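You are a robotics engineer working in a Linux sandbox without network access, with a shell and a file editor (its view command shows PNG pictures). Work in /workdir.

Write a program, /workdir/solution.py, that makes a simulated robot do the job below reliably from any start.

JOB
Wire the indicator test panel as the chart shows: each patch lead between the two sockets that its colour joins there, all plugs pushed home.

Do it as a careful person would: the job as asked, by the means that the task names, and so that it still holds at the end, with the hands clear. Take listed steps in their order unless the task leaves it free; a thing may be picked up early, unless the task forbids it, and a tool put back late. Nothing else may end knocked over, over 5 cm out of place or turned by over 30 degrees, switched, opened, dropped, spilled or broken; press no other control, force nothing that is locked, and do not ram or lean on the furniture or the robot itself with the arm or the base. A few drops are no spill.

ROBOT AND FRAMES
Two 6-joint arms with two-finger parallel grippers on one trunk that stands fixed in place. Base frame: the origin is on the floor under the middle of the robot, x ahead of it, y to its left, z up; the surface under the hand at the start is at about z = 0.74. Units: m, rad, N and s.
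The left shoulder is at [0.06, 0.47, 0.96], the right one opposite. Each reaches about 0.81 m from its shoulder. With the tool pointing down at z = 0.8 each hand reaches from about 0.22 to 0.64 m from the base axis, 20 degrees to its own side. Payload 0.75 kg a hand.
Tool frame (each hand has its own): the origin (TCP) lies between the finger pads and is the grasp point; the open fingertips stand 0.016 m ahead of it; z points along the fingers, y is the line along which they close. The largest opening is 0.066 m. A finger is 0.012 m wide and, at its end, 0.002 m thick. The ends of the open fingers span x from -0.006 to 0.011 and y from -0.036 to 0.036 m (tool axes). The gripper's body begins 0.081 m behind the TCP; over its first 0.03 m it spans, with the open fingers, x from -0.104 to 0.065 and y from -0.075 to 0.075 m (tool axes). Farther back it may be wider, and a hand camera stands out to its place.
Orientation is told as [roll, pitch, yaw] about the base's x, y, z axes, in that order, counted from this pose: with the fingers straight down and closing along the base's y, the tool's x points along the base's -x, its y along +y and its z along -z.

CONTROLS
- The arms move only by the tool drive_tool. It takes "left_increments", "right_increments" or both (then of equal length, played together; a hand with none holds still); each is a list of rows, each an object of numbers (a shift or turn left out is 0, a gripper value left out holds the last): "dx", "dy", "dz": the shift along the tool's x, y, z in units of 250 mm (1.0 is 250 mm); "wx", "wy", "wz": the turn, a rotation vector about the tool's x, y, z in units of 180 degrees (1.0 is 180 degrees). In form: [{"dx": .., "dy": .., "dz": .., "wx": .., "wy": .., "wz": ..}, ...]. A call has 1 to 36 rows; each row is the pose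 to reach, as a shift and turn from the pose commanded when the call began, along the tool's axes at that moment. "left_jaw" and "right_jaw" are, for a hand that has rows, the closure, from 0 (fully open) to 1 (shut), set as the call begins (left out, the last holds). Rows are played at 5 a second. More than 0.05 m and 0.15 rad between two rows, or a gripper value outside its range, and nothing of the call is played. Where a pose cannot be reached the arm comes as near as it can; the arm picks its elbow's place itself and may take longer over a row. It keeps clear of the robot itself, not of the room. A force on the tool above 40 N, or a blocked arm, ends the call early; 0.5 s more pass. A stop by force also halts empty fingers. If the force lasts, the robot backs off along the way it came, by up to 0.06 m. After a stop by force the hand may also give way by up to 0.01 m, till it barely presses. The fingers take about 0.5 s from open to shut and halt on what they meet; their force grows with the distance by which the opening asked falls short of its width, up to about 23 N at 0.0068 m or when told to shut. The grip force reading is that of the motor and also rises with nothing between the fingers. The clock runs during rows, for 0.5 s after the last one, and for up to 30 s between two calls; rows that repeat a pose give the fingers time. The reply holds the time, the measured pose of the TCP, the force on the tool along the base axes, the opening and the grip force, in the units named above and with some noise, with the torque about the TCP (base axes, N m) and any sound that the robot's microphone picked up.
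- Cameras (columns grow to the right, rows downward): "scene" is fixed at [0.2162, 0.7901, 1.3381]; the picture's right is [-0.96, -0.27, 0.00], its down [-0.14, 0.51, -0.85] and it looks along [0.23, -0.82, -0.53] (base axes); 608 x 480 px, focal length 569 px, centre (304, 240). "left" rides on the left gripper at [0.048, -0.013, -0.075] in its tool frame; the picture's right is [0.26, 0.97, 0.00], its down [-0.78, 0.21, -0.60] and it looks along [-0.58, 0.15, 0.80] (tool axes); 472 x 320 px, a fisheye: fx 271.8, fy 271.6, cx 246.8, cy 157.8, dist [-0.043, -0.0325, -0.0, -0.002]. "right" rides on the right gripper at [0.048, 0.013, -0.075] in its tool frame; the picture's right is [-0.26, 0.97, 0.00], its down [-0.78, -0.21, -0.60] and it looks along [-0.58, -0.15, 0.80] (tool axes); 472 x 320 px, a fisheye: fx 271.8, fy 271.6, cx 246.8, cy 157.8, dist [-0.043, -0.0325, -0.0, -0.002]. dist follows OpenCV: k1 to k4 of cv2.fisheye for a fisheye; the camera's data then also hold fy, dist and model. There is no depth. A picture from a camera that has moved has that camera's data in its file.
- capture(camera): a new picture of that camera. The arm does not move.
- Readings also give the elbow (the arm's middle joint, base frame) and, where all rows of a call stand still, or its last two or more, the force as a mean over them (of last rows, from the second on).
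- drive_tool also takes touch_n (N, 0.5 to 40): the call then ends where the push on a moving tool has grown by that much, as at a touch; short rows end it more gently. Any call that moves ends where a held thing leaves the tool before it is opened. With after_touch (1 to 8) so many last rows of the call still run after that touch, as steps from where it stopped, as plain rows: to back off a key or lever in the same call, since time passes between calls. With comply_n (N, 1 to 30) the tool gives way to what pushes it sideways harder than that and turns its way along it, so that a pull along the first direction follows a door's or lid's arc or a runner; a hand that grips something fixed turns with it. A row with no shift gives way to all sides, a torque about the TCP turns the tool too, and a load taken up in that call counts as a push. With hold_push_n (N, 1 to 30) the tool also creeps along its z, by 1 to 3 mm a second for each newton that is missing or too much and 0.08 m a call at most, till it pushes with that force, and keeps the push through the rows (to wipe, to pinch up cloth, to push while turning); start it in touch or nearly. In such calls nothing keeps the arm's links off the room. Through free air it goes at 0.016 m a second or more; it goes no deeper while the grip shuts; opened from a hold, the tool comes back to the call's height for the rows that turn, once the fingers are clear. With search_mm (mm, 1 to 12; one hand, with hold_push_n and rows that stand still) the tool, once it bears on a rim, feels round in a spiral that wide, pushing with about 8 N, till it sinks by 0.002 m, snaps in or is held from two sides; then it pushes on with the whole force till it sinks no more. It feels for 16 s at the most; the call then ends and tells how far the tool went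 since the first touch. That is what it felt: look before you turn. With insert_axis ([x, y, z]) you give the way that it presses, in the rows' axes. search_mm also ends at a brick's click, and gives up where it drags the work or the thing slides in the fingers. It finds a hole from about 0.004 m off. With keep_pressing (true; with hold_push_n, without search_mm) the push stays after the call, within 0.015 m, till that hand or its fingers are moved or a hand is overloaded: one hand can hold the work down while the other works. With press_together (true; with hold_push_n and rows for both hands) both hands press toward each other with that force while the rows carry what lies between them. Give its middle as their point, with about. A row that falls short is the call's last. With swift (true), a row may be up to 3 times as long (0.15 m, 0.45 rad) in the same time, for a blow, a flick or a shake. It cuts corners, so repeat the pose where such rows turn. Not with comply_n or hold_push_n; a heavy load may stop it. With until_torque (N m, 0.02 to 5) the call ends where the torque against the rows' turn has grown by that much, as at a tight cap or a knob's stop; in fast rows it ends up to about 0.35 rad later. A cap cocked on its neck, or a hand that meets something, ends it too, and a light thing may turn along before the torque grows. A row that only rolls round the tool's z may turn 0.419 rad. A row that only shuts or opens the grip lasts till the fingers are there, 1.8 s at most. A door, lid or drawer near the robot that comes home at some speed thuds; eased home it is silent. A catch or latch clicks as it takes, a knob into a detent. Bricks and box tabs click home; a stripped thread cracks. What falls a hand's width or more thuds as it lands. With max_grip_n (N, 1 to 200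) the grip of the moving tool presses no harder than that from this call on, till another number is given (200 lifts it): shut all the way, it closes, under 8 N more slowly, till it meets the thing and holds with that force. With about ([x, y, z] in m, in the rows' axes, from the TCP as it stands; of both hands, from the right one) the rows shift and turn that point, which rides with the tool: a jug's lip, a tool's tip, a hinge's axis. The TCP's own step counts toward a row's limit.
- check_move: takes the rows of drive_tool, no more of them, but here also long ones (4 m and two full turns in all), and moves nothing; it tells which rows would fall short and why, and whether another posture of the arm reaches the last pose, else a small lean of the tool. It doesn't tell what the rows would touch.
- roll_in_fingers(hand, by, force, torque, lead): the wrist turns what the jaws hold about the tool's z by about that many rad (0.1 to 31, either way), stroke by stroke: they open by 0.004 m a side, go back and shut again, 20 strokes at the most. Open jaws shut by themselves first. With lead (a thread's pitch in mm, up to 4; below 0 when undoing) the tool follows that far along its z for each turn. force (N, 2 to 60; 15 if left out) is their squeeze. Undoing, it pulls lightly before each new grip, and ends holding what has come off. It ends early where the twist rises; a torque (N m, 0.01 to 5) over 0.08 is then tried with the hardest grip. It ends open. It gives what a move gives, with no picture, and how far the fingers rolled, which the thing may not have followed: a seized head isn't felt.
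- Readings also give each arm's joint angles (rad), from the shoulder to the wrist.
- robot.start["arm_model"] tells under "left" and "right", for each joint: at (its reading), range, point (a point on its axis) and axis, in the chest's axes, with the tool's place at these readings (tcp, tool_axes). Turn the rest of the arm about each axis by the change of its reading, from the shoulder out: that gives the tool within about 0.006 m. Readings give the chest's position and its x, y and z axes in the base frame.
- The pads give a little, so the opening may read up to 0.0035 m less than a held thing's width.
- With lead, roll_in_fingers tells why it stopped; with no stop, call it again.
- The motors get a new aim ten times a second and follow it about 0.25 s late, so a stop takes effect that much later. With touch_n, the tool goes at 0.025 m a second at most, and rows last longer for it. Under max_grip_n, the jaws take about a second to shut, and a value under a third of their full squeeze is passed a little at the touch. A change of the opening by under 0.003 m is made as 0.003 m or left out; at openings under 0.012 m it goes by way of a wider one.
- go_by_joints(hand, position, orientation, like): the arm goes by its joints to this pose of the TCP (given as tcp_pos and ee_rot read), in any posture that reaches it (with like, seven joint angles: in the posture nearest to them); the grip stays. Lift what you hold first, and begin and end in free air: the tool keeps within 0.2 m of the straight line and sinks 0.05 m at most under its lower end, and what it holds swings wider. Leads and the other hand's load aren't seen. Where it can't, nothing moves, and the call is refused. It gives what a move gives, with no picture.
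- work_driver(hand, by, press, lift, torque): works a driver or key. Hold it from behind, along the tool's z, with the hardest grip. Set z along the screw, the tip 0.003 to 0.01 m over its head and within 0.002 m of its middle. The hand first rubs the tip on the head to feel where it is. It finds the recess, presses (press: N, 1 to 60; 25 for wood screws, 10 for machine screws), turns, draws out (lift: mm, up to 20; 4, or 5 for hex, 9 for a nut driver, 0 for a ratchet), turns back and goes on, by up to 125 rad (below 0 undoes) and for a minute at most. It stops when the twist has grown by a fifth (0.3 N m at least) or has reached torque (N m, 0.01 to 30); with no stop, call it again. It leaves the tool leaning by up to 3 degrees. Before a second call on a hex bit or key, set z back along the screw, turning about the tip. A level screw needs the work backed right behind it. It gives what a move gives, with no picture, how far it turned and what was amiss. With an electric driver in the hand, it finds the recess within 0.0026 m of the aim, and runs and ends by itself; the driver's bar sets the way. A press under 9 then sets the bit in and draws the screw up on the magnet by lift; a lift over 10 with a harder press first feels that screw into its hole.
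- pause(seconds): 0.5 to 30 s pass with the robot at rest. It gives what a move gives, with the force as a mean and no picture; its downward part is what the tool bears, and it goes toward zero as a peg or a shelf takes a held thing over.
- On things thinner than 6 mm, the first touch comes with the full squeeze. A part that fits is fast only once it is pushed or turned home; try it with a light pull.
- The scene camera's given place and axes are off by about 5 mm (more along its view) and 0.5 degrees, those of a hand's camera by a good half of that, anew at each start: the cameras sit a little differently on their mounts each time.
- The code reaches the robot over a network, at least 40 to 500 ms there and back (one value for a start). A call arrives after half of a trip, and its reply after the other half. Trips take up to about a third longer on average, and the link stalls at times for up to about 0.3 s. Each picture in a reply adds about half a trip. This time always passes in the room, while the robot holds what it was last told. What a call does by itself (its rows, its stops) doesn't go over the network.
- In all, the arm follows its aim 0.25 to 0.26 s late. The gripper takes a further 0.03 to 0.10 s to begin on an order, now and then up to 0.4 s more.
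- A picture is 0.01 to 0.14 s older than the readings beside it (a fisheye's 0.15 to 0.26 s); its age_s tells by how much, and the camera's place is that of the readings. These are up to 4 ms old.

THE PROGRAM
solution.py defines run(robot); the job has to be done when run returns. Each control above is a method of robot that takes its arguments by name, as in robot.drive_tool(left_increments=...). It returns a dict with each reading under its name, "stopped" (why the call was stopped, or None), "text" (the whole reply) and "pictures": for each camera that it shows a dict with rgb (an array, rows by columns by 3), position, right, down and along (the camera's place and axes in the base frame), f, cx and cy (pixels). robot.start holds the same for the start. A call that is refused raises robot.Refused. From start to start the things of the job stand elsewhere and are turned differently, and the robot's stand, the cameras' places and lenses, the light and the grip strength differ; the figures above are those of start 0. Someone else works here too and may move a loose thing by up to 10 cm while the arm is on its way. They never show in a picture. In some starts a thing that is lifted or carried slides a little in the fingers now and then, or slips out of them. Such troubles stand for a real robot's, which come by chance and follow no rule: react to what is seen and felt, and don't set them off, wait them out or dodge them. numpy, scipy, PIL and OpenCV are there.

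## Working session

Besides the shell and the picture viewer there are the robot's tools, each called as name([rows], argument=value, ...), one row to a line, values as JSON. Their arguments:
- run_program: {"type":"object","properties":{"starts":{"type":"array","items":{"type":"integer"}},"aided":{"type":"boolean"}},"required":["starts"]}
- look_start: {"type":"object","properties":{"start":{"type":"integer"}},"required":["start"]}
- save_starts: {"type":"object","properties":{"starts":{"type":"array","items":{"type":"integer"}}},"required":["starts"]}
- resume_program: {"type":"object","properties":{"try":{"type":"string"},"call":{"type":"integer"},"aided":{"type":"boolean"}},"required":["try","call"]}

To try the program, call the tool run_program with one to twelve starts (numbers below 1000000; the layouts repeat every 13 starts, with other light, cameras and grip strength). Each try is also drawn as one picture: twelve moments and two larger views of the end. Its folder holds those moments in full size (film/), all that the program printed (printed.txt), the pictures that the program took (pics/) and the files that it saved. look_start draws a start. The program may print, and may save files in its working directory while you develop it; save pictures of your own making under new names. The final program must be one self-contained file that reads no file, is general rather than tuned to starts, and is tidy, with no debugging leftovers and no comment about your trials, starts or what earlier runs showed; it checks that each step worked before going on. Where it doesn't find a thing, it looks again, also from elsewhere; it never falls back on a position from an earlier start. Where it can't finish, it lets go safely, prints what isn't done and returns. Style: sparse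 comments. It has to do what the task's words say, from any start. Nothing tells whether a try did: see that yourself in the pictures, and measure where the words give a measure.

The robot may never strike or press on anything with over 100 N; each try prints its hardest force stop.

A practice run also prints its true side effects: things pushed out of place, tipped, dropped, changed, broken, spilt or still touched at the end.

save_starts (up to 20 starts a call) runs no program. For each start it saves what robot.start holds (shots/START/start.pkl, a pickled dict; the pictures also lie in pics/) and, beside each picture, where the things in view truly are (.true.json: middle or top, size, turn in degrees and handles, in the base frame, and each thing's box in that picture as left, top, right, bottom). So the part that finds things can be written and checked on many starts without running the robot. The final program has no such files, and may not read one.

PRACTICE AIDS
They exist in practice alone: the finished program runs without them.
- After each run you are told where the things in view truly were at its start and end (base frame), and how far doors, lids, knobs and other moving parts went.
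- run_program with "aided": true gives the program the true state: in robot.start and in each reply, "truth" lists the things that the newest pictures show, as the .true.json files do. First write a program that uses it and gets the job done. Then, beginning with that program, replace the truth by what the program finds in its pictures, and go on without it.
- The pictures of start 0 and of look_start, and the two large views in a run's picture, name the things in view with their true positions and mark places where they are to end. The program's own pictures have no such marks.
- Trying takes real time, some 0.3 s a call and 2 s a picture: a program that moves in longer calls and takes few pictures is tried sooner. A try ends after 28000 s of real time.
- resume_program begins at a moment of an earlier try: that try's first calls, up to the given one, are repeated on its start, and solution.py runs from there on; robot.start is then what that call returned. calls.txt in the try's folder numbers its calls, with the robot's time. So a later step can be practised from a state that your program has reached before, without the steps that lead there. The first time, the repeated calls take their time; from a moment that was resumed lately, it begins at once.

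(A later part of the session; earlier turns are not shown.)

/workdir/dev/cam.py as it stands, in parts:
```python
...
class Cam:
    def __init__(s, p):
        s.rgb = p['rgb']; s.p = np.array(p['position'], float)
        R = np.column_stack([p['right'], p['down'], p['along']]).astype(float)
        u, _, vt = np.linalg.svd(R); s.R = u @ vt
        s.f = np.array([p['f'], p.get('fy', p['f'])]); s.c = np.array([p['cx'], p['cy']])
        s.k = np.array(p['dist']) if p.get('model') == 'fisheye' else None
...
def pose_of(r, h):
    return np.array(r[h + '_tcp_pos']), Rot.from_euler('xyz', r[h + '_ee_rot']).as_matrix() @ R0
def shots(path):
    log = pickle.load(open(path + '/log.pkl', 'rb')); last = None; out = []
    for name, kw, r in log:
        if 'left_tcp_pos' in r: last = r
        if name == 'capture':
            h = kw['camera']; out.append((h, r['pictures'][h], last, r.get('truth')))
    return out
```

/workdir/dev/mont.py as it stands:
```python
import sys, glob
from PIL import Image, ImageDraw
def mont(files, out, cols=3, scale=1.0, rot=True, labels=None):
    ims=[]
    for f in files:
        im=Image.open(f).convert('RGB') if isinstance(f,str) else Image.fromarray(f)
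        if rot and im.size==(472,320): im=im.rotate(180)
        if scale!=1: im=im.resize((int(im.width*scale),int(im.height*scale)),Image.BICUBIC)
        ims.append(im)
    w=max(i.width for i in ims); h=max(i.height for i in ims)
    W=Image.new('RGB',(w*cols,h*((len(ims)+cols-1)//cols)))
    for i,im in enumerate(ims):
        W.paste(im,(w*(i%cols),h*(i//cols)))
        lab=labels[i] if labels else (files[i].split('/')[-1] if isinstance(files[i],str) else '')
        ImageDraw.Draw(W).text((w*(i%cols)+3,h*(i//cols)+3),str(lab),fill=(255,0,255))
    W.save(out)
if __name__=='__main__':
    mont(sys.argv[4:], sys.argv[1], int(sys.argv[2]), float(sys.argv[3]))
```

View /workdir/view/m.png

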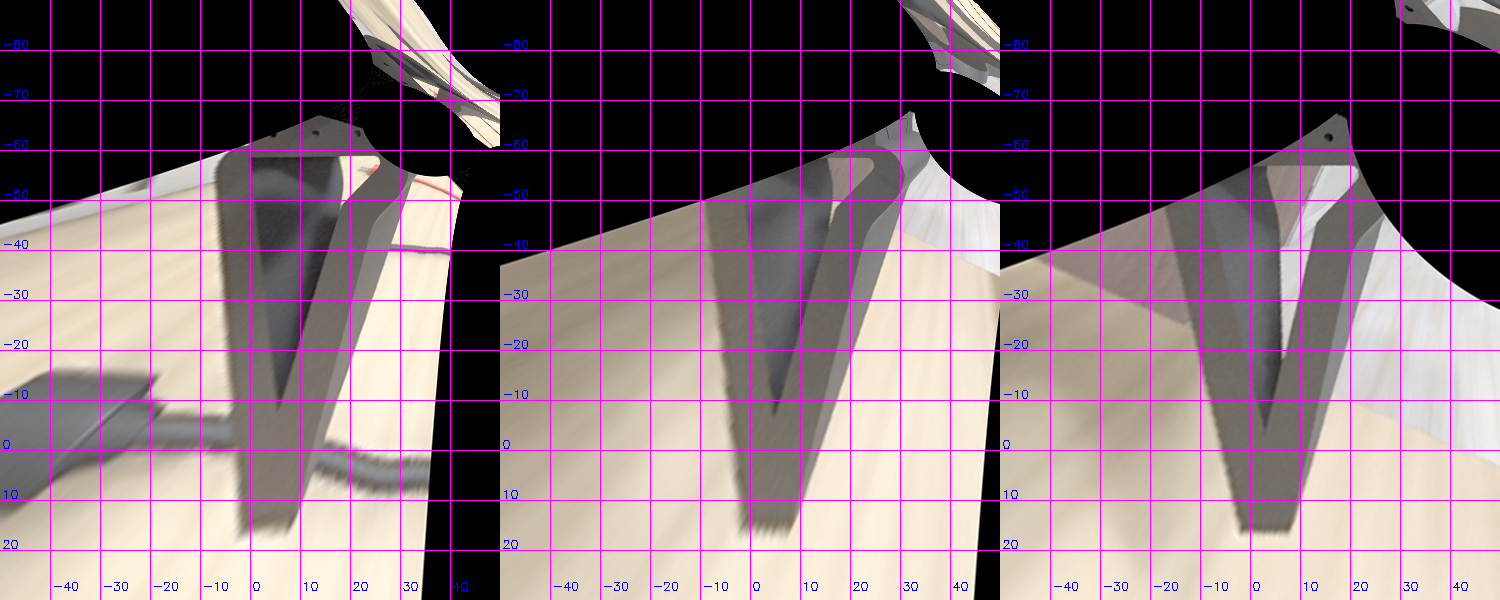

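```bash
mkdir -p /workdir/src && cd /workdir && cat > src/10_geom.py <<'EOF'
"""Wires the indicator test panel as its chart shows.

All work is done in the panel's frame: origin on the table under the middle of the socket face,
x into the panel, y to the left, z up. The printed face serves as a marker from which the hand
cameras learn where the hands truly are.
"""
import copy
import itertools

import cv2
import numpy as np
from scipy.ndimage import gaussian_filter1d
from scipy.spatial.transform import Rotation

X, Y, Z = np.eye(3)
FINGERS_DOWN = np.diag([-1.0, 1.0, -1.0])


def turn(vector):
    return Rotation.from_rotvec(vector).as_matrix()


def turn_between(start, end):
    return Rotation.from_matrix(end @ start.T).as_rotvec()


def unit(v):
    v = np.asarray(v, float)
    return v / (np.linalg.norm(v, axis=-1, keepdims=True) + 1e-12)


def heading(yaw):
    return np.array([np.cos(yaw), np.sin(yaw), 0.0])


def wrap(angle):
    return (angle + np.pi) % (2 * np.pi) - np.pi


def tool_axes(tilt, yaw=0.0, lean=0.0):
    """Fingers tilted forward along the heading yaw, the hand leaning about that heading."""
    return turn(Z * yaw) @ turn(X * lean) @ turn(-Y * tilt) @ FINGERS_DOWN


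def plane_grid(origin, across, down, columns, rows):
    return origin + columns[None, :, None] * across + rows[:, None, None] * down


class View:
    """One picture with its camera."""

    def __init__(self, picture):
        self.rgb = np.ascontiguousarray(picture["rgb"], np.uint8)
        self.position = np.array(picture["position"], float)
        u, _, vt = np.linalg.svd(np.column_stack([picture[k] for k in ("right", "down", "along")]))
        self.axes = u @ vt
        self.focal = np.array([picture["f"], picture.get("fy", picture["f"])], float)
        self.centre = np.array([picture["cx"], picture["cy"]], float)
        self.dist = np.array(picture["dist"], float) if picture.get("model") == "fisheye" else None
        self.clear = np.ones(self.rgb.shape[:2], np.uint8)
        if self.dist is not None:
            rows, columns = np.indices(self.clear.shape)
            radius = np.hypot(columns - self.centre[0], rows - self.centre[1])
            self.clear[radius > 0.9 * self.focal[0]] = 0

    def placed(self, position, axes):
        view = copy.copy(self)
        view.position, view.axes = position, axes
        return view

    def _stretch(self, angle):
        k, a2 = self.dist, angle * angle
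        return 1 + a2 * (k[0] + a2 * (k[1] + a2 * (k[2] + a2 * k[3])))

    def project(self, points):
        v = (np.asarray(points) - self.position) @ self.axes
        if self.dist is None:
            return v[..., :2] / np.maximum(v[..., 2:], 1e-3) * self.focal + self.centre
        radius = np.hypot(v[..., 0], v[..., 1]) + 1e-12
        angle = np.minimum(np.arctan2(radius, v[..., 2]), 1.3)
        return v[..., :2] * (angle * self._stretch(angle) / radius)[..., None] * self.focal + self.centre

    def pick(self, image, pixels, smooth=True, border=cv2.BORDER_CONSTANT):
        pixels = np.asarray(pixels, np.float32)
        grid = pixels if pixels.ndim == 3 else pixels.reshape(1, -1, 2)
        values = cv2.remap(image, grid, None, cv2.INTER_LINEAR if smooth else cv2.INTER_NEAREST, borderMode=border)
        return values.reshape(pixels.shape[:-1] + image.shape[2:])

    def sees(self, pixels):
        return self.pick(self.clear, pixels, smooth=False) > 0

    def rectify(self, points, image=None):
        """The picture at a grid of points, and where these are in sight."""
        pixels = self.project(points)
        return self.pick(self.rgb if image is None else image, pixels, border=cv2.BORDER_REPLICATE), self.sees(pixels)

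    def outline(self, points, tangents, outwards):
        """Pixels of edge points, and the edge's normals there on the side of the outward directions."""
        pixels = self.project(points)
        along = unit(self.project(points + 1e-4 * tangents) - pixels)
        normals = np.column_stack([along[:, 1], -along[:, 0]])
        side = ((self.project(points + 1e-4 * outwards) - pixels) * normals).sum(1)
        return pixels, normals * np.sign(side)[:, None]


def find_edges(view, image, pixels, normals, reach):
    """Offset and height of the best rise of the image along each normal."""
    steps = np.arange(-reach - 2, reach + 2.01, 0.5)
    profile = view.pick(image, pixels[:, None] + normals[:, None] * steps[:, None], border=cv2.BORDER_REPLICATE)
    slope = 2 * gaussian_filter1d(profile, 1.5, axis=1, order=1)
    nearness = 1 - 0.4 * (steps / (reach + 1)) ** 2
    best = np.argmax((slope * nearness)[:, 3:-3], axis=1) + 3
    a, b, c = (slope[np.arange(len(best)), best + k] for k in (-1, 0, 1))
    peaked = (b >= a - 0.02 * abs(b)) & (b >= c - 0.02 * abs(b))
    fraction = np.clip(0.5 * (a - c) / np.minimum(a - 2 * b + c, -1e-9), -1, 1)
    return steps[best] + 0.5 * fraction, np.where(peaked, b, 0.0)


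class EdgeFit:
    """Moves a model's outline onto the edges of an image that is brighter outside it.

    outline(x) gives pixels and normals; prior and spread are what is known of x beforehand.
    """

    def __init__(self, view, image, outline, prior, spread, reaches, least, start=None, weights=1.0, noise=0.6):
        prior, spread = np.asarray(prior, float), np.asarray(spread, float)
        x = prior.copy() if start is None else np.array(start, float)
        for reach in reaches:
            pixels, normals = outline(x)
            offsets, heights = find_edges(view, image, pixels, normals, reach)
            self.visible = view.sees(pixels) & view.sees(pixels + 2 * normals) & view.sees(pixels - 2 * normals)
            found = self.visible & (heights > least) & view.sees(pixels + normals * offsets[:, None])
            slopes = np.column_stack([((outline(x + 1e-3 * d)[0] - pixels) * normals).sum(1) * 1e3
                                      for d in np.diag(spread)])
            known, step, scale = (x - prior) / spread, np.zeros(len(x)), max(0.5, reach / 4)
            for _ in range(6):
                misses = offsets - slopes @ step
                weight = found * weights / (1 + (misses / scale) ** 2) ** 2 / max(noise, scale) ** 2
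                normal = (slopes.T * weight) @ slopes + np.eye(len(x))
                step = np.linalg.solve(normal, (slopes.T * weight) @ offsets - known)
            x = x + step * spread
        self.x = x
        self.misses = offsets - slopes @ step
        self.inliers = found & (np.abs(self.misses) < 1.0)
        self.share = self.inliers.sum() / max(1, self.visible.sum())
        self.cov = np.linalg.inv(normal) * np.outer(spread, spread)


def edge_points(start, end, outward, count):
    start, end = np.array(start, float), np.array(end, float)
    points = start + (end - start) * ((np.arange(count) + 0.5) / count)[:, None]
    return np.stack([points, np.tile(unit(end - start), (count, 1)), np.tile(outward, (count, 1))], axis=1)

EOF
cat > src/20_panel.py <<'EOF'

# ---------------------------------------------------------------- the panel

PANEL_HALF, PANEL_HEIGHT = 0.290, 0.074
GROUP_Y = 0.1455 * np.array([1.5, 0.5, -0.5, -1.5])
SOCKET_Y = (GROUP_Y[:, None] + [0.0342, -0.0342]).ravel()
SOCKET_Z, DISC_RADIUS = 0.037, 0.0075
BAND_HALF, BAND_LOW, BAND_HIGH = 0.0684, 0.054, 0.0705


def socket_place(number):
    return np.array([0.0, SOCKET_Y[number], SOCKET_Z])


def face_edges():
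    """Points, tangents and directions from dark to light on the printed face."""
    parts = []
    for y in GROUP_Y:
        left, right = y + BAND_HALF, y - BAND_HALF
        parts.append(edge_points([0, left, BAND_LOW], [0, right, BAND_LOW], -Z, 26))
        parts.append(edge_points([0, left, BAND_HIGH], [0, right, BAND_HIGH], Z, 14))
        for end, outward in ((left, Y), (right, -Y)):
            parts.append(edge_points([0, end, BAND_LOW + 0.002], [0, end, BAND_HIGH - 0.002], outward, 5))
    for number in range(len(SOCKET_Y)):
        angles = np.linspace(0, 2 * np.pi, 16, endpoint=False)
        radial = np.outer(np.cos(angles), Y) + np.outer(np.sin(angles), Z)
        parts.append(np.stack([socket_place(number) + DISC_RADIUS * radial, np.cross(X, radial), radial], axis=1))
    parts.append(edge_points([0, PANEL_HALF, 0.0008], [0, -PANEL_HALF, 0.0008], Z, 80))
    return np.concatenate(parts).transpose(1, 0, 2)


FACE_EDGES = face_edges()
FACE_CELL = 0.0025


def contrast(image, seen):
    """Brightness against that of the surroundings; zero where nothing is seen."""
    seen = seen.astype(np.float32)
    level = np.log(image.astype(np.float32) + 15)
    near, wide = (cv2.GaussianBlur(level * seen, (0, 0), s) / (cv2.GaussianBlur(seen, (0, 0), s) + 1e-3) for s in (0.9, 5))
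    return np.clip(near - wide, -0.5, 0.5) * seen


def face_pattern():
    y, z = np.meshgrid(np.arange(0.30, -0.3001, -FACE_CELL), np.arange(0.08, -0.0051, -FACE_CELL))
    shade = np.where((z > 0) & (z < PANEL_HEIGHT) & (np.abs(y) < PANEL_HALF), 190.0, 120.0)
    band = (np.abs(y[..., None] - GROUP_Y).min(-1) < BAND_HALF) & (z > BAND_LOW) & (z < BAND_HIGH)
    from_socket = np.abs(y[..., None] - SOCKET_Y).min(-1)
    shade[band] = 55
    shade[band & (np.abs(y[..., None] - GROUP_Y).min(-1) < 0.03)] = 100
    shade[np.hypot(from_socket, z - SOCKET_Z) < DISC_RADIUS] = 80
    shade[(from_socket < 0.01) & (np.abs(z - 0.017) < 0.006)] = 140
    return contrast(shade, np.ones(shade.shape))


FACE_PATTERN = face_pattern()


def search_face(view, span):
    """Likely corrections (shift, roll about x) of the camera's place, the best first."""
    reach_y, reach_z = (FACE_CELL * np.ceil(s / FACE_CELL) for s in span[1:])
    columns = np.arange(-0.30 - reach_y, 0.3001 + reach_y, FACE_CELL)
    rows = np.arange(-0.08 - reach_z, 0.0051 + reach_z, FACE_CELL)
    grid = plane_grid(np.zeros(3), -Y, -Z, columns, rows)
    blue = np.ascontiguousarray(view.rgb[..., 2])
    found = []
    step = float(np.clip(-0.05 * view.position[0], 0.006, 0.015))
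    for depth, roll in itertools.product(np.arange(-span[0], span[0] + 1e-6, step), (-0.05, 0.0, 0.05)):
        image, seen = view.placed(view.position + depth * X, turn(X * roll) @ view.axes).rectify(grid, blue)
        score = cv2.matchTemplate(contrast(image, seen), FACE_PATTERN, cv2.TM_CCORR)
        score -= 0.35 * cv2.matchTemplate(seen.astype(np.float32), FACE_PATTERN ** 2, cv2.TM_CCORR)
        _, best, _, (column, row) = cv2.minMaxLoc(score)
        found.append((best, np.array([depth, column * FACE_CELL - reach_y, row * FACE_CELL - reach_z]), roll))
    return sorted(found, key=lambda f: -f[0])


def fit_face(view, pivot, spread, start, reaches):
    """Fits a shift and a turn about the pivot that put the camera where it truly is."""
    def outline(x):
        rotation = turn(x[3:6])
        moved = view.placed(pivot + x[:3] + rotation @ (view.position - pivot), rotation @ view.axes)
        pixels, normals = moved.outline(*FACE_EDGES)
        return pixels + x[6] * normals, normals

    blue = view.rgb[..., 2].astype(np.float32)
    least = max(3.0, 0.025 * np.percentile(blue, 85))
    return EdgeFit(view, blue, outline, np.zeros(7), np.r_[spread, 0.3], reaches, least, start=np.r_[start, 0.0])


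def face_found(fit):
    on_sides = np.abs(FACE_EDGES[1][:, 2]) > 0.7
    return fit.inliers.sum() >= 35 and fit.share > 0.55 and (fit.inliers & on_sides).sum() >= 6


def locate_by_face(view, pivot, spread, span):
    """The fit of the face in this view, or None; span is how far off the camera's place may be."""
    fits = [fit_face(view, pivot, spread, np.zeros(6), (8, 5, 3, 2, 1.5))] if span[1] < 0.05 else []
    if not (fits and face_found(fits[0]) and fits[0].share > 0.8):
        for _, shift, roll in search_face(view, span)[:3]:
            start = np.r_[shift + (np.eye(3) - turn(X * roll)) @ (view.position - pivot), roll, 0, 0]
            fits.append(fit_face(view, pivot, spread, start, (6, 4, 3, 2, 1.5)))
    return max(filter(face_found, fits), key=lambda f: f.inliers.sum(), default=None)


# ---------------------------------------------------------------- the fingers

# One finger in the tool frame, with y counted outward from its tip's inner face.
TIP_NEAR, TIP_FAR = np.array([0.008, 0.0003, 0.017]), np.array([-0.0018, 0.0, 0.0159])
FINGER_FAR, FINGER_BACK = np.array([-0.015, 0.0035, -0.02]), np.array([0.0117, 0.0119, -0.005])
FINGER_PARTS = [
    np.array([TIP_NEAR, TIP_FAR, [-0.029, 0.007, -0.058], [-0.02, 0.03, -0.058], [0.018, 0.03, -0.04], [0.019, 0.006, -0.045]]),
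    np.array([[x, y, z] for x, z in ((0.018, -0.044), (0.025, -0.05), (0.027, -0.057), (0.02, -0.07), (-0.02, -0.07))
              for y in (0.007, 0.03)]),
]


def both_fingers(points, width):
    return [(np.asarray(points) + [0, width / 2, 0]) * [1, side, 1] for side in (1, -1)]


def finger_mask(view, width, margin=3):
    """Where the fingers are in a view that is placed in the tool frame."""
    mask = np.zeros(view.clear.shape, np.uint8)
    for part in FINGER_PARTS:
        for corners in both_fingers(part, width):
            for trio in itertools.combinations(corners, 3):
                rim = np.concatenate([np.linspace(trio[i - 1], trio[i], 6) for i in range(3)])
                cv2.fillPoly(mask, [np.round(view.project(rim)).astype(np.int32)], 1)
    return cv2.dilate(mask, cv2.getStructuringElement(cv2.MORPH_ELLIPSE, (2 * margin + 1,) * 2)) > 0


def fit_mount(view, brightest, width):
    """The camera's true place in the tool frame, from the outline of the open fingers."""
    inside = np.array([0.005, 0.003, 0.005])
    edges = np.concatenate([edge_points(a + 0.1 * (b - a), b - 0.1 * (b - a), (a + b) / 2 - inside, count) for a, b, count in
                            ((TIP_FAR, FINGER_FAR, 14), (TIP_NEAR, TIP_FAR, 8), (FINGER_BACK, TIP_NEAR, 12))])
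    points = np.concatenate(both_fingers(edges[:, 0], width))
    tangents = np.concatenate(both_fingers(edges[:, 1], 0))
    pixels, normals = view.outline(points, tangents, tangents)
    along = unit(view.project(points + 1e-4 * tangents) - pixels)
    normals = np.column_stack([along[:, 1], -along[:, 0]])
    middles = np.repeat(view.project(np.array(both_fingers(inside, width))), len(edges), axis=0)
    normals *= np.sign(((pixels - middles) * normals).sum(1))[:, None]

    def outline(x):
        return view.placed(view.position + x, view.axes).project(points), normals

    image = np.minimum(brightest, np.percentile(brightest, 60)).astype(np.float32)
    fits = [EdgeFit(view, image, outline, np.zeros(3), [0.005] * 3, (20, 14, 8, 4, 2), 6.0, start=start)
            for start in (np.zeros(3), 0.006 * X, -0.006 * X)]
    best = max(fits, key=lambda f: f.share)
    return (view.position + best.x, best.share)

EOF
cat > dev/t_panel.py <<'EOF'
import sys,time,pickle; sys.path.insert(0,'dev')
exec(open('src/10_geom.py').read()+open('src/20_panel.py').read())
from cam import shots,pose_of
from mont import mont
np.set_printoptions(precision=1,suppress=True,linewidth=170)
ims=[];out=[]
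for s in (1,2,4,5,9,10):
  A=shots(f'runs/003_start{s}')
  v=View(A[0][1]); org=np.array([0.55,0.03,0.74]); v=v.placed(v.position-org,v.axes)
  t=time.time(); f=locate_by_face(v,v.position,[0.1,0.2,0.01,0.005,0.005,0.02],(0.08,0.16,0.02))
  print(s,'scene',None if f is None else ((org-f.x[:3])*1000,np.degrees(f.x[3:6]),f.inliers.sum(),round(f.share,2)),round(time.time()-t,1))
  for h in ('left','right'):
    S=[x for x in A if x[0]==h]
    v=View(S[0][1]); tp,tR=pose_of(S[0][2],h); v=v.placed(tR.T@(v.position-tp),tR.T@v.axes)
    mp,sh=fit_mount(v,np.max([x[1]['rgb'].mean(2) for x in S[:3]],0),0.066); mR=v.axes
    print('  ',h,'mount',(mp-v.position)*1000,round(sh,2))
    dp=-org; dR=np.eye(3); first=True
    for k,(_,p,r,tr) in enumerate(S):
        v=View(p); v.clear[finger_mask(v.placed(mp,mR),r[h+'_width'])]=0
        if s==9 and h=='left' and k in (2,9,10,11) or s==4 and h=='right' and k in (2,11): 
            im=v.rgb.copy(); im[v.clear==0]//=2; im[v.clear==0,2]+=100; ims.append(im)
        if k>=8: continue
        tp,tR=pose_of(r,h); P=tp+dp; R=dR@tR
        v=v.placed(P+R@mp,R@mR); t=time.time()
        f=locate_by_face(v,P,[0.1,0.2,0.01,.05,.05,.05] if first else [0.01]*3+[0.03]*3,(0.08,0.16,0.05) if first else (0.02,0.03,0.03))
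        if f is None: print('     ',k,'none',round(time.time()-t,1)); continue
        first=False; dp=dp+f.x[:3]; dR=turn(f.x[3:6])@dR
        print('     ',k,'org',-dp*1000,'rot',np.degrees(Rotation.from_matrix(dR).as_rotvec()),'sd',np.sqrt(np.diag(f.cov))[:6]*np.r_[[1000]*3,[57]*3],'bias %.2f'%f.x[6],f.inliers.sum(),round(f.share,2),round(time.time()-t,1)) if s in (1,9) else None
        out.append(dict(s=s,h=h,k=k,view=v.placed(tp+dp+dR@tR@mp,dR@tR@mR),fit=f,r=r,dp=dp,dR=dR,truth=tr))
pickle.dump(out,open('dev/panelfits.pkl','wb'))
mont(ims,'view/m.png',3,1.3)
EOF
python3 dev/t_panel.py
```

```text
1 scene (array([551.4,  52.7, 752.2]), array([-0.1, -0.6, -0.1]), np.int64(358), np.float64(0.88)) 0.2
   left mount [1.8 2.6 2.2] 1.0
      0 org [558.4  59.3 743.7] rot [ 0.6 -3.3 -4.1] sd [1.8 1.  1.4 0.1 0.4 0.1] bias -0.01 198 0.99 0.2
      1 org [561.8  61.1 750.3] rot [ 0.7 -4.4 -4.6] sd [1.4 0.8 1.6 0.1 0.4 0.1] bias 0.14 204 1.0 0.0
      2 org [560.5  62.2 751. ] rot [-0.5 -4.  -4.1] sd [1.  2.1 1.6 0.2 0.4 0.3] bias 0.16 212 1.0 0.0
      3 org [560.7  63.2 754.9] rot [ 0.4 -5.6 -4.6] sd [1.1 1.7 1.8 0.2 0.5 0.4] bias 0.22 157 1.0 0.0
      4 org [555.8  62.  748.8] rot [ 0.4 -6.3 -4.9] sd [0.8 0.3 1.1 0.1 0.6 0.1] bias 0.22 142 0.95 0.1
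      5 org [554.3  62.9 750.6] rot [ 0.7 -6.2 -4.9] sd [0.3 1.  0.7 0.1 0.4 0.5] bias 0.25 98 0.88 0.0
      6 org [551.5  62.8 750.9] rot [ 0.7 -5.9 -4.9] sd [0.6 0.8 1.6 0.1 0.9 0.4] bias 0.27 93 0.87 0.0
      7 org [552.6  65.2 756.7] rot [ 0.7 -5.8 -4.1] sd [1.1 0.9 2.3 0.1 0.9 0.4] bias 0.18 113 0.91 0.0
   right mount [-0.8  0.7 -1.7] 1.0
      0 org [562.5  48.1 740.4] rot [ 1.  -1.  -0.3] sd [9.5 6.  2.9 0.8 1.  0.8] bias 0.02 90 0.99 0.2
      1 org [562.6  50.5 746.5] rot [ 1.2 -1.5 -0.2] sd [5.5 3.3 2.4 0.4 0.9 0.6] bias 0.07 88 0.99 0.0
      2 org [558.6  48.1 746.9] rot [ 1.3 -0.9 -0.2] sd [1.2 1.9 1.5 0.2 0.3 0.3] bias 0.06 212 1.0 0.0
      3 org [558.5  50.7 752.9] rot [ 1.2 -2.6  0. ] sd [1.3 1.5 1.6 0.2 0.5 0.4] bias 0.12 166 0.99 0.0
      4 org [553.4  53.4 748.4] rot [ 1.6 -3.5  0.2] sd [0.7 0.4 0.9 0.1 0.5 0.1] bias 0.14 146 0.97 0.1
      5 org [553.3  51.7 751.3] rot [ 1.3 -4.3 -0.2] sd [0.5 0.9 0.9 0.1 0.5 0.5] bias 0.21 96 0.9 0.0
      6 org [551.1  53.6 751.3] rot [ 1.3 -4.3  0. ] sd [0.8 1.7 1.8 0.2 1.  0.9] bias 0.18 55 0.93 0.0
      7 org [552.9  54.2 755.5] rot [ 1.5 -5.2  0.3] sd [0.8 0.9 1.7 0.1 0.6 0.4] bias 0.10 137 0.91 0.0
2 scene (array([561. , 112.8, 743.2]), array([-0. , -0.1, -0.4]), np.int64(309), np.float64(0.76)) 0.2
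   left mount [-3.5  5.4  1.6] 1.0
   right mount [ 0.2  2.8 -1. ] 1.0
      6 none 0.1
4 scene (array([547.6, 107.9, 757.3]), array([ 0.3, -0.3,  0.5]), np.int64(384), np.float64(0.94)) 0.2
   left mount [-3.5 -1.8 -1.2] 1.0
   right mount [ 0.2  1.3 -2.1] 1.0
      6 none 0.1
5 scene (array([555.6, -40.6, 745.1]), array([-0. , -0.1, -0. ]), np.int64(344), np.float64(0.84)) 0.1
   left mount [ 5.   2.4 -4.1] 1.0
   right mount [ 1.5  0.7 -2.5] 1.0
9 scene (array([506.6, -27.8, 736.9]), array([-0.1, -0.1,  0.1]), np.int64(400), np.float64(0.98)) 0.1
   left mount [-4.3 -1.2  6.1] 0.96
      0 org [506.1 -50.5 747.1] rot [-1.   0.2  0.2] sd [4.6 3.1 2.6 0.5 0.5 0.4] bias 0.02 124 0.99 0.2
      1 org [506.3 -51.4 750.4] rot [-0.7 -0.9  0.8] sd [3.4 1.9 1.3 0.3 0.6 0.4] bias 0.07 110 1.0 0.0
      2 org [508.5 -47.4 749.5] rot [-0.3 -1.   0.7] sd [1.2 1.6 1.  0.2 0.3 0.3] bias 0.18 193 1.0 0.0
      3 org [504.6 -48.8 752.3] rot [ 0.  -2.4  1.4] sd [1.4 0.9 1.  0.2 0.5 0.3] bias 0.14 128 0.98 0.0
      4 org [500.9 -49.5 747.8] rot [-0.5 -2.7  1.1] sd [0.4 0.2 0.3 0.1 0.3 0.1] bias 0.36 120 0.89 0.1
      5 org [499.6 -49.5 747.7] rot [-0.4 -1.9  1.2] sd [0.5 0.3 0.2 0.2 0.4 0.3] bias 0.41 68 0.84 0.0
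      6 org [498.8 -50.9 747.7] rot [-0.4 -2.   1.4] sd [0.4 0.4 0.5 0.2 0.7 0.4] bias 0.41 46 0.84 0.0
      7 org [500.3 -50.4 750.9] rot [-0.1 -2.5  1.4] sd [0.7 1.6 1.1 0.5 0.7 0.9] bias 0.22 44 0.94 0.0
   right mount [-7.4 -1.2  0.9] 1.0
      0 org [506.  -52.5 740.9] rot [-0.  -5.3  0.3] sd [1.4 1.  1.  0.2 0.3 0.1] bias -0.03 212 1.0 0.2
      1 org [512.  -57.4 743.9] rot [ 1.3 -5.5  2. ] sd [1.2 0.8 1.1 0.1 0.3 0.1] bias 0.13 184 1.0 0.1
      2 org [510.8 -57.  747.2] rot [ 1.1 -5.8  0.3] sd [1.1 1.9 1.1 0.3 0.3 0.3] bias 0.13 190 0.99 0.0
      3 org [513.6 -62.4 747.1] rot [ 1.4 -6.   1.4] sd [1.3 1.3 1.  0.2 0.5 0.4] bias 0.10 133 0.98 0.0
      4 org [512.9 -58.7 744.4] rot [ 1.7 -6.4  2.7] sd [0.5 0.2 0.5 0.1 0.4 0.1] bias 0.23 121 0.92 0.0
      5 org [509.9 -60.4 745. ] rot [ 1.2 -7.1  2.4] sd [0.4 0.5 0.4 0.1 0.4 0.4] bias 0.45 73 0.82 0.0
      6 org [508.4 -60.5 744.3] rot [ 1.  -6.3  2.3] sd [0.4 0.4 0.5 0.1 0.5 0.4] bias 0.10 68 0.74 0.1
      7 org [509.5 -58.2 748.7] rot [ 1.4 -7.   2.8] sd [0.7 0.5 0.9 0.1 0.5 0.3] bias 0.17 120 0.88 0.0
10 scene (array([561.8,  49.9, 747.8]), array([-0.1, -0.3, -0.1]), np.int64(301), np.float64(0.74)) 0.1
   left mount [ 0.9 -0.3 -6.2] 1.0
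      0 none 0.2
      1 none 0.2
   right mount [ 7.6  4.  -6.8] 1.0
```

View /workdir/view/m.png

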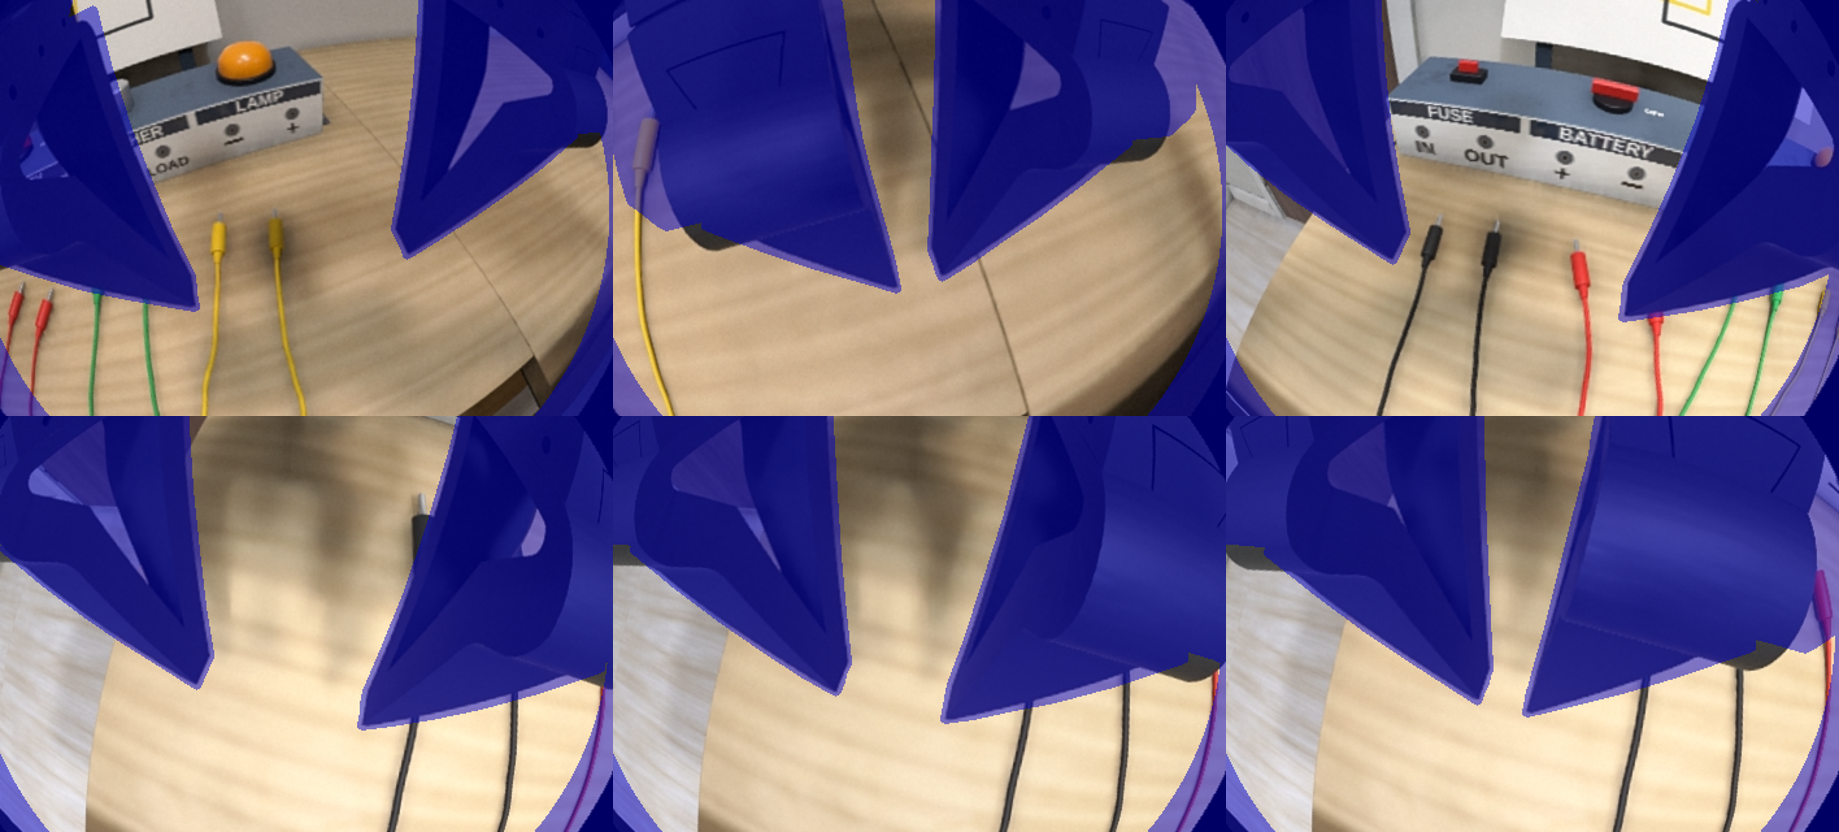

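```bash
cd /workdir; cat > dev/t_bundle.py <<'EOF'
import sys,time,pickle; sys.path.insert(0,'dev')
exec(open('src/10_geom.py').read()+open('src/20_panel.py').read())
from mont import mont
np.set_printoptions(precision=2,suppress=True,linewidth=170)
out=pickle.load(open('dev/panelfits.pkl','rb'))
names='pair sz r dx bh bl bt bot botx'.split()
def edges(m):
    pair,sz,r,dx,bh,bl,bt,bot,botx=m; parts=[];lab=[]
    def add(p,l): parts.append(p); lab.extend([l]*len(p))
    for y in GROUP_Y:
        left, right = y + bh, y - bh
        add(edge_points([0, left, bl], [0, right, bl], -Z, 40),0)
        add(edge_points([0, left, bt], [0, right, bt], Z, 20),1)
        for end, outward in ((left, Y), (right, -Y)):
            add(edge_points([0, end, bl + 0.002], [0, end, bt - 0.002], outward, 7),2)
    for y in (GROUP_Y[:,None]+[pair,-pair]).ravel():
        a = np.linspace(0, 2 * np.pi, 24, endpoint=False); radial = np.outer(np.cos(a), Y) + np.outer(np.sin(a), Z)
        add(np.stack([np.array([dx,y,sz]) + r * radial, np.cross(X, radial), radial], axis=1),3)
    add(edge_points([botx, PANEL_HALF, bot], [botx, -PANEL_HALF, bot], Z, 120),4)
    return np.concatenate(parts).transpose(1, 0, 2),np.array(lab)
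m=np.array([0.0342,0.037,0.0075,0,0.0684,0.054,0.0705,0.0008,0]); 
out=[o for o in out if o['k']>=2]
for o in out: o['x']=np.zeros(7)
def outl(o,x,E):
    v=o['view']; R=turn(x[3:6]); mv=v.placed(v.position+x[:3],R@v.axes); p,n=mv.outline(*E); return p+x[6]*n,n
free=[0,1,2,3,4,6,7]
for it in range(5):
    H=np.eye(len(free))*1e4; g=np.zeros(len(free)); E,lab=edges(m); Es=[edges(m+1e-5*np.eye(9)[k])[0] for k in free]; res=[]
    for o in out:
        v=o['view']; b=v.rgb[...,2].astype(np.float32)
        f=EdgeFit(v,b,lambda x:outl(o,x,E),np.zeros(7),[0.02]*3+[0.1]*3+[0.3],(2,1.5,1.5),4,start=o['x']); o['x']=f.x
        p,n=outl(o,f.x,E); w=f.inliers/(1+(f.misses/0.5)**2)**2
        Jp=np.column_stack([((outl(o,f.x+1e-5*d,E)[0]-p)*n).sum(1)*1e5 for d in np.eye(7)])
        Jm=np.column_stack([((outl(o,f.x,e)[0]-p)*n).sum(1)*1e5 for e in Es])
        A=(Jp.T*w)@Jp+np.diag([1,1,1,1,1,1,4.]); B=(Jp.T*w)@Jm
        H+=(Jm.T*w)@Jm-B.T@np.linalg.solve(A,B); g+=(Jm.T*w)@f.misses-B.T@np.linalg.solve(A,(Jp.T*w)@f.misses+np.r_[np.zeros(6),-4*f.x[6]])
        res.append((f.misses,f.inliers))
    m[free]+=np.linalg.solve(H,g); M=np.array([r[0] for r in res]);I=np.array([r[1] for r in res])
    print(dict(zip(names,(m*1000).round(2).tolist())),'rms',[round(M[:,lab==l][I[:,lab==l]].std(),2) for l in range(5)],'bias',np.mean([o['x'][6] for o in out]).round(2))
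for o in out:
    if o['s'] in (1,9): print(o['s'],o['h'],o['k'],np.degrees(Rotation.from_matrix(turn(o['x'][3:6])@o['dR']).as_rotvec()),(-o['dp']-o['x'][:3])*1000)
G=plane_grid(np.zeros(3),-Y,-Z,np.arange(-0.3,0.3,0.00033),np.arange(-0.085,0.01,0.00033)); acc=0;ws=0
for o in out:
    v=o['view'];x=o['x']; mv=v.placed(v.position+x[:3],turn(x[3:6])@v.axes); im,seen=mv.rectify(G)
    w=seen/np.linalg.norm(G-mv.position,axis=-1)**6; acc=acc+im*w[...,None]; ws=ws+w
im=(acc/(ws[...,None]+1e-9)).astype(np.uint8); mont([im[:,:910],im[:,909:]],'view/m.png',1,1.5)
EOF
python3 dev/t_bundle.py
```

```text
{'pair': 34.14, 'sz': 36.55, 'r': 7.93, 'dx': -0.09, 'bh': 68.29, 'bl': 54.0, 'bt': 71.12, 'bot': -0.06, 'botx': 0.0} rms [np.float64(0.22), np.float64(0.23), np.float64(0.28), np.float64(0.38), np.float64(0.21)] bias 0.21
{'pair': 34.12, 'sz': 36.35, 'r': 8.05, 'dx': -0.03, 'bh': 68.23, 'bl': 54.0, 'bt': 71.24, 'bot': -0.4, 'botx': 0.0} rms [np.float64(0.21), np.float64(0.21), np.float64(0.16), np.float64(0.21), np.float64(0.2)] bias 0.04
{'pair': 34.12, 'sz': 36.28, 'r': 8.08, 'dx': -0.0, 'bh': 68.22, 'bl': 54.0, 'bt': 71.26, 'bot': -0.52, 'botx': 0.0} rms [np.float64(0.21), np.float64(0.21), np.float64(0.12), np.float64(0.17), np.float64(0.2)] bias -0.01
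{'pair': 34.12, 'sz': 36.26, 'r': 8.08, 'dx': 0.01, 'bh': 68.22, 'bl': 54.0, 'bt': 71.26, 'bot': -0.55, 'botx': 0.0} rms [np.float64(0.21), np.float64(0.21), np.float64(0.11), np.float64(0.16), np.float64(0.2)] bias -0.02
{'pair': 34.12, 'sz': 36.25, 'r': 8.09, 'dx': 0.01, 'bh': 68.21, 'bl': 54.0, 'bt': 71.26, 'bot': -0.56, 'botx': 0.0} rms [np.float64(0.21), np.float64(0.21), np.float64(0.11), np.float64(0.16), np.float64(0.2)] bias -0.02
1 left 2 [-0.7  -1.45 -4.21] [551.63  60.84 736.86]
1 left 3 [ 0.28 -1.52 -4.55] [553.37  63.93 735.83]
1 left 4 [ 0.47 -3.35 -4.5 ] [554.46  63.48 738.4 ]
1 left 5 [ 0.7  -2.95 -4.58] [553.41  64.32 740.08]
1 left 6 [ 0.65 -4.28 -4.79] [554.43  63.24 744.97]
1 left 7 [ 0.44 -2.12 -4.59] [552.69  63.76 742.02]
1 right 2 [ 1.41  1.42 -0.11] [550.32  49.22 734.46]
1 right 3 [1.33 0.6  0.17] [552.73  51.68 737.37]
1 right 4 [ 1.33 -0.95 -0.22] [551.79  51.78 739.55]
1 right 5 [ 1.35 -1.37  0.03] [552.39  52.6  741.73]
1 right 6 [ 1.2  -1.86 -0.03] [551.87  52.74 743.16]
1 right 7 [ 1.4  -1.04 -0.12] [550.22  52.52 738.56]
9 left 2 [-0.33  1.13  0.54] [501.28 -48.18 740.22]
9 left 3 [-0.14  0.15  1.14] [501.19 -49.87 742.47]
9 left 4 [-0.31 -0.24  1.34] [498.2  -48.73 741.98]
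9 left 5 [-0.31 -0.67  1.33] [500.6  -49.27 744.44]
9 left 6 [-0.44 -0.73  1.31] [500.12 -50.33 744.45]
9 left 7 [ 0.06 -0.22  1.64] [499.76 -49.03 744.41]
9 right 2 [ 1.02 -3.88  0.21] [503.92 -57.51 738.84]
9 right 3 [ 1.88 -3.12  2.04] [508.56 -59.16 735.85]
9 right 4 [ 1.43 -4.08  2.18] [512.03 -60.27 738.06]
9 right 5 [ 1.27 -4.4   2.52] [508.61 -60.3  738.58]
9 right 6 [ 1.18 -4.59  2.67] [508.52 -59.59 740.16]
9 right 7 [ 1.35 -3.97  2.54] [508.59 -58.84 738.79]
```

View /workdir/view/m.png

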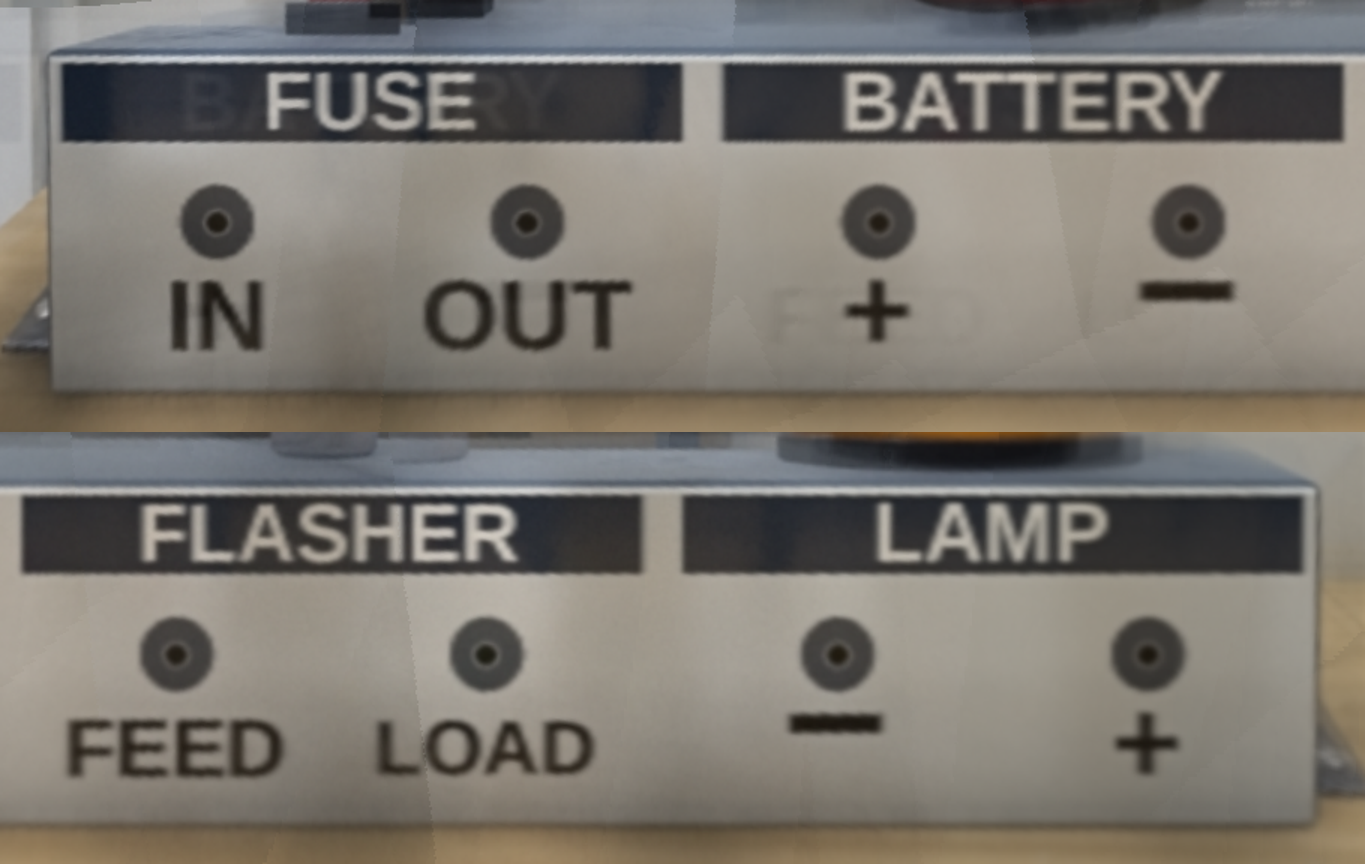

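```bash
cd /workdir; python3 - <<'EOF'
s=open('src/20_panel.py').read()
a=s.index('PANEL_HALF, PANEL_HEIGHT'); b=s.index('def socket_place')
s=s[:a]+'''PANEL_HALF, PANEL_HEIGHT = 0.289, 0.074
GROUP_Y = 0.145 * np.array([1.5, 0.5, -0.5, -1.5])
SOCKET_Y = (GROUP_Y[:, None] + [0.034, -0.034]).ravel()
SOCKET_Z, DISC_RADIUS = 0.037, 0.00805
BAND_HALF, BAND_LOW, BAND_HIGH = 0.068, 0.0547, 0.0719
SOCKET_NAMES = ["FUSE IN", "FUSE OUT", "BATTERY +", "BATTERY -", "FLASHER FEED", "FLASHER LOAD", "LAMP -", "LAMP +"]
# Sizes of the printed words: the groups' titles, and the labels under the sockets.
TITLE_WIDTHS = (0.046, 0.084, 0.083, 0.052)
LABEL_SIZES = ((0.02, 0.015), (0.045, 0.015), (0.012, 0.013), (0.02, 0.005),
               (0.047, 0.012), (0.047, 0.012), (0.02, 0.005), (0.012, 0.013))


'''+s[b:]
s=s.replace("PANEL_HALF, 0.0008], [0, -PANEL_HALF, 0.0008]","PANEL_HALF, 0.0003], [0, -PANEL_HALF, 0.0003]")
a=s.index('    band = (np.abs'); b=s.index('    return contrast(shade')
s=s[:a]+'''    for middle, width in zip(GROUP_Y, TITLE_WIDTHS):
        shade[(np.abs(y - middle) < BAND_HALF) & (z > BAND_LOW) & (z < BAND_HIGH)] = 55
        shade[(np.abs(y - middle) < width / 2) & (z > BAND_LOW + 0.002) & (z < BAND_HIGH - 0.002)] = 110
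    for middle, (width, height) in zip(SOCKET_Y, LABEL_SIZES):
        shade[np.hypot(y - middle, z - SOCKET_Z) < DISC_RADIUS] = 80
        shade[(np.abs(y - middle) < width / 2) & (z < 0.024) & (z > 0.024 - height)] = 115
'''+s[b:]
s=s.replace("""    pixels, normals = view.outline(points, tangents, tangents)
    along""","""    pixels = view.project(points)
    along""")
open('src/20_panel.py','w').write(s)
s=open('dev/t_panel.py').read()
s=s.replace("dp=-org; dR","dp=-org+f0.x[:3]; dp[2]=-0.74; dR").replace("  print(s,'scene'","  f0=f;print(s,'scene'").replace("[0.1,0.2,0.01,.05,.05,.05] if first","[0.02,0.02,0.01,.05,.05,.05] if first").replace("(0.08,0.16,0.05) if first","(0.04,0.051,0.05) if first").replace("if s in (1,9) else None","if s in (10,) else None")
open('dev/t_panel.py','w').write(s)
EOF
python3 dev/t_panel.py; cat > dev/t_col.py <<'EOF'
import sys,time,pickle; sys.path.insert(0,'dev')
exec(open('src/10_geom.py').read()+open('src/20_panel.py').read())
from mont import mont
np.set_printoptions(precision=2,suppress=True,linewidth=170)
out=pickle.load(open('dev/panelfits.pkl','rb'))
ims=[]
for o in out:
    if o['k']==2:
        G=plane_grid(np.array([0,0,0.0065]),-Y,-X,np.arange(-0.3,0.3,0.001),np.arange(-0.02,0.3,0.001))
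        im,seen=o['view'].rectify(G); im[~seen]=0; ims.append(im)
mont(ims,'view/m.png',3)
EOF
python3 dev/t_col.py
```

```text
1 scene (array([548.4,  54.6, 745.6]), array([ 0.1, -0.1,  0. ]), np.int64(356), np.float64(0.87)) 0.2
   left mount [1.8 2.6 2.2] 1.0
   right mount [-0.8  0.7 -1.7] 1.0
2 scene (array([556.9, 109. , 737.6]), array([-0.2,  0.4, -0.5]), np.int64(307), np.float64(0.75)) 0.1
   left mount [-3.5  5.4  1.6] 1.0
   right mount [ 0.2  2.8 -1. ] 1.0
4 scene (array([541. , 110.8, 754.4]), array([0.4, 0.2, 0.6]), np.int64(383), np.float64(0.94)) 0.2
   left mount [-3.5 -1.8 -1.2] 1.0
   right mount [ 0.2  1.3 -2.1] 1.0
      6 none 0.1
5 scene (array([551.7, -43.6, 740.4]), array([-0.2,  0.3, -0.1]), np.int64(343), np.float64(0.84)) 0.2
   left mount [ 5.   2.4 -4.1] 1.0
   right mount [ 1.5  0.7 -2.5] 1.0
9 scene (array([497.9, -29.1, 738.1]), array([-0.2,  0.2,  0.1]), np.int64(398), np.float64(0.98)) 0.1
   left mount [-4.3 -1.2  6.1] 0.96
   right mount [-7.4 -1.2  0.9] 1.0
10 scene (array([559.2,  53.5, 740.7]), array([0.1, 0.2, 0.1]), np.int64(300), np.float64(0.74)) 0.2
   left mount [ 0.9 -0.3 -6.2] 1.0
      0 none 0.1
      1 none 0.1
      2 org [552.6  71.4 738.6] rot [-0.3 -6.5 -5.7] sd [1.2 2.1 1.5 0.2 0.4 0.3] bias 0.01 200 1.0 0.1
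      3 org [559.2  78.1 736.9] rot [-0.1 -5.7 -8. ] sd [1.3 1.7 1.6 0.2 0.5 0.4] bias 0.02 152 1.0 0.1
      4 org [563.3  77.7 738.5] rot [ 0.7 -6.8 -7.9] sd [0.8 0.7 1.  0.1 0.5 0.3] bias 0.01 122 1.0 0.0
      5 org [559.3  79.  740.5] rot [ 1.  -6.8 -8.4] sd [0.4 0.8 0.8 0.2 0.4 0.4] bias 0.05 109 1.0 0.0
      6 org [558.8  79.4 742.8] rot [ 1.1 -7.  -8.8] sd [0.5 0.8 1.2 0.1 0.7 0.4] bias 0.10 108 1.0 0.0
      7 org [557.5  79.1 743.8] rot [ 0.6 -6.2 -9.1] sd [1.  0.7 1.5 0.1 0.6 0.3] bias 0.03 145 0.99 0.0
   right mount [ 7.6  4.  -6.8] 1.0
      0 org [549.5  52.  734.7] rot [-1.2  0.6  1. ] sd [6.7 5.  3.2 0.7 0.7 0.7] bias -0.13 104 0.95 0.1
      1 org [549.7  52.1 735.7] rot [-1.1  0.7  1.4] sd [4.4 2.7 1.9 0.3 0.7 0.5] bias -0.07 106 0.99 0.0
      2 org [548.7  52.3 736.8] rot [-0.6  0.5  1.3] sd [1.4 1.9 1.4 0.2 0.4 0.3] bias -0.04 194 0.98 0.0
      3 org [550.8  53.  740.7] rot [-0.7 -0.1  1.7] sd [1.1 1.4 1.3 0.2 0.4 0.4] bias -0.02 147 0.98 0.0
      4 org [553.4  52.8 744.7] rot [-0.9 -1.4  1.7] sd [0.6 0.4 0.7 0.1 0.4 0.1] bias -0.01 149 1.0 0.0
      5 org [552.3  52.9 744.7] rot [-0.9 -1.6  1.6] sd [0.5 0.9 0.7 0.2 0.4 0.5] bias 0.03 103 0.99 0.0
      6 org [551.7  53.5 745.8] rot [-0.9 -1.8  2. ] sd [0.9 1.7 1.5 0.3 0.9 0.9] bias -0.01 59 1.0 0.0
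      7 org [552.4  53.8 745.1] rot [-0.7 -1.1  2.1] sd [0.7 0.8 1.1 0.1 0.4 0.3] bias -0.06 150 1.0 0.0
```

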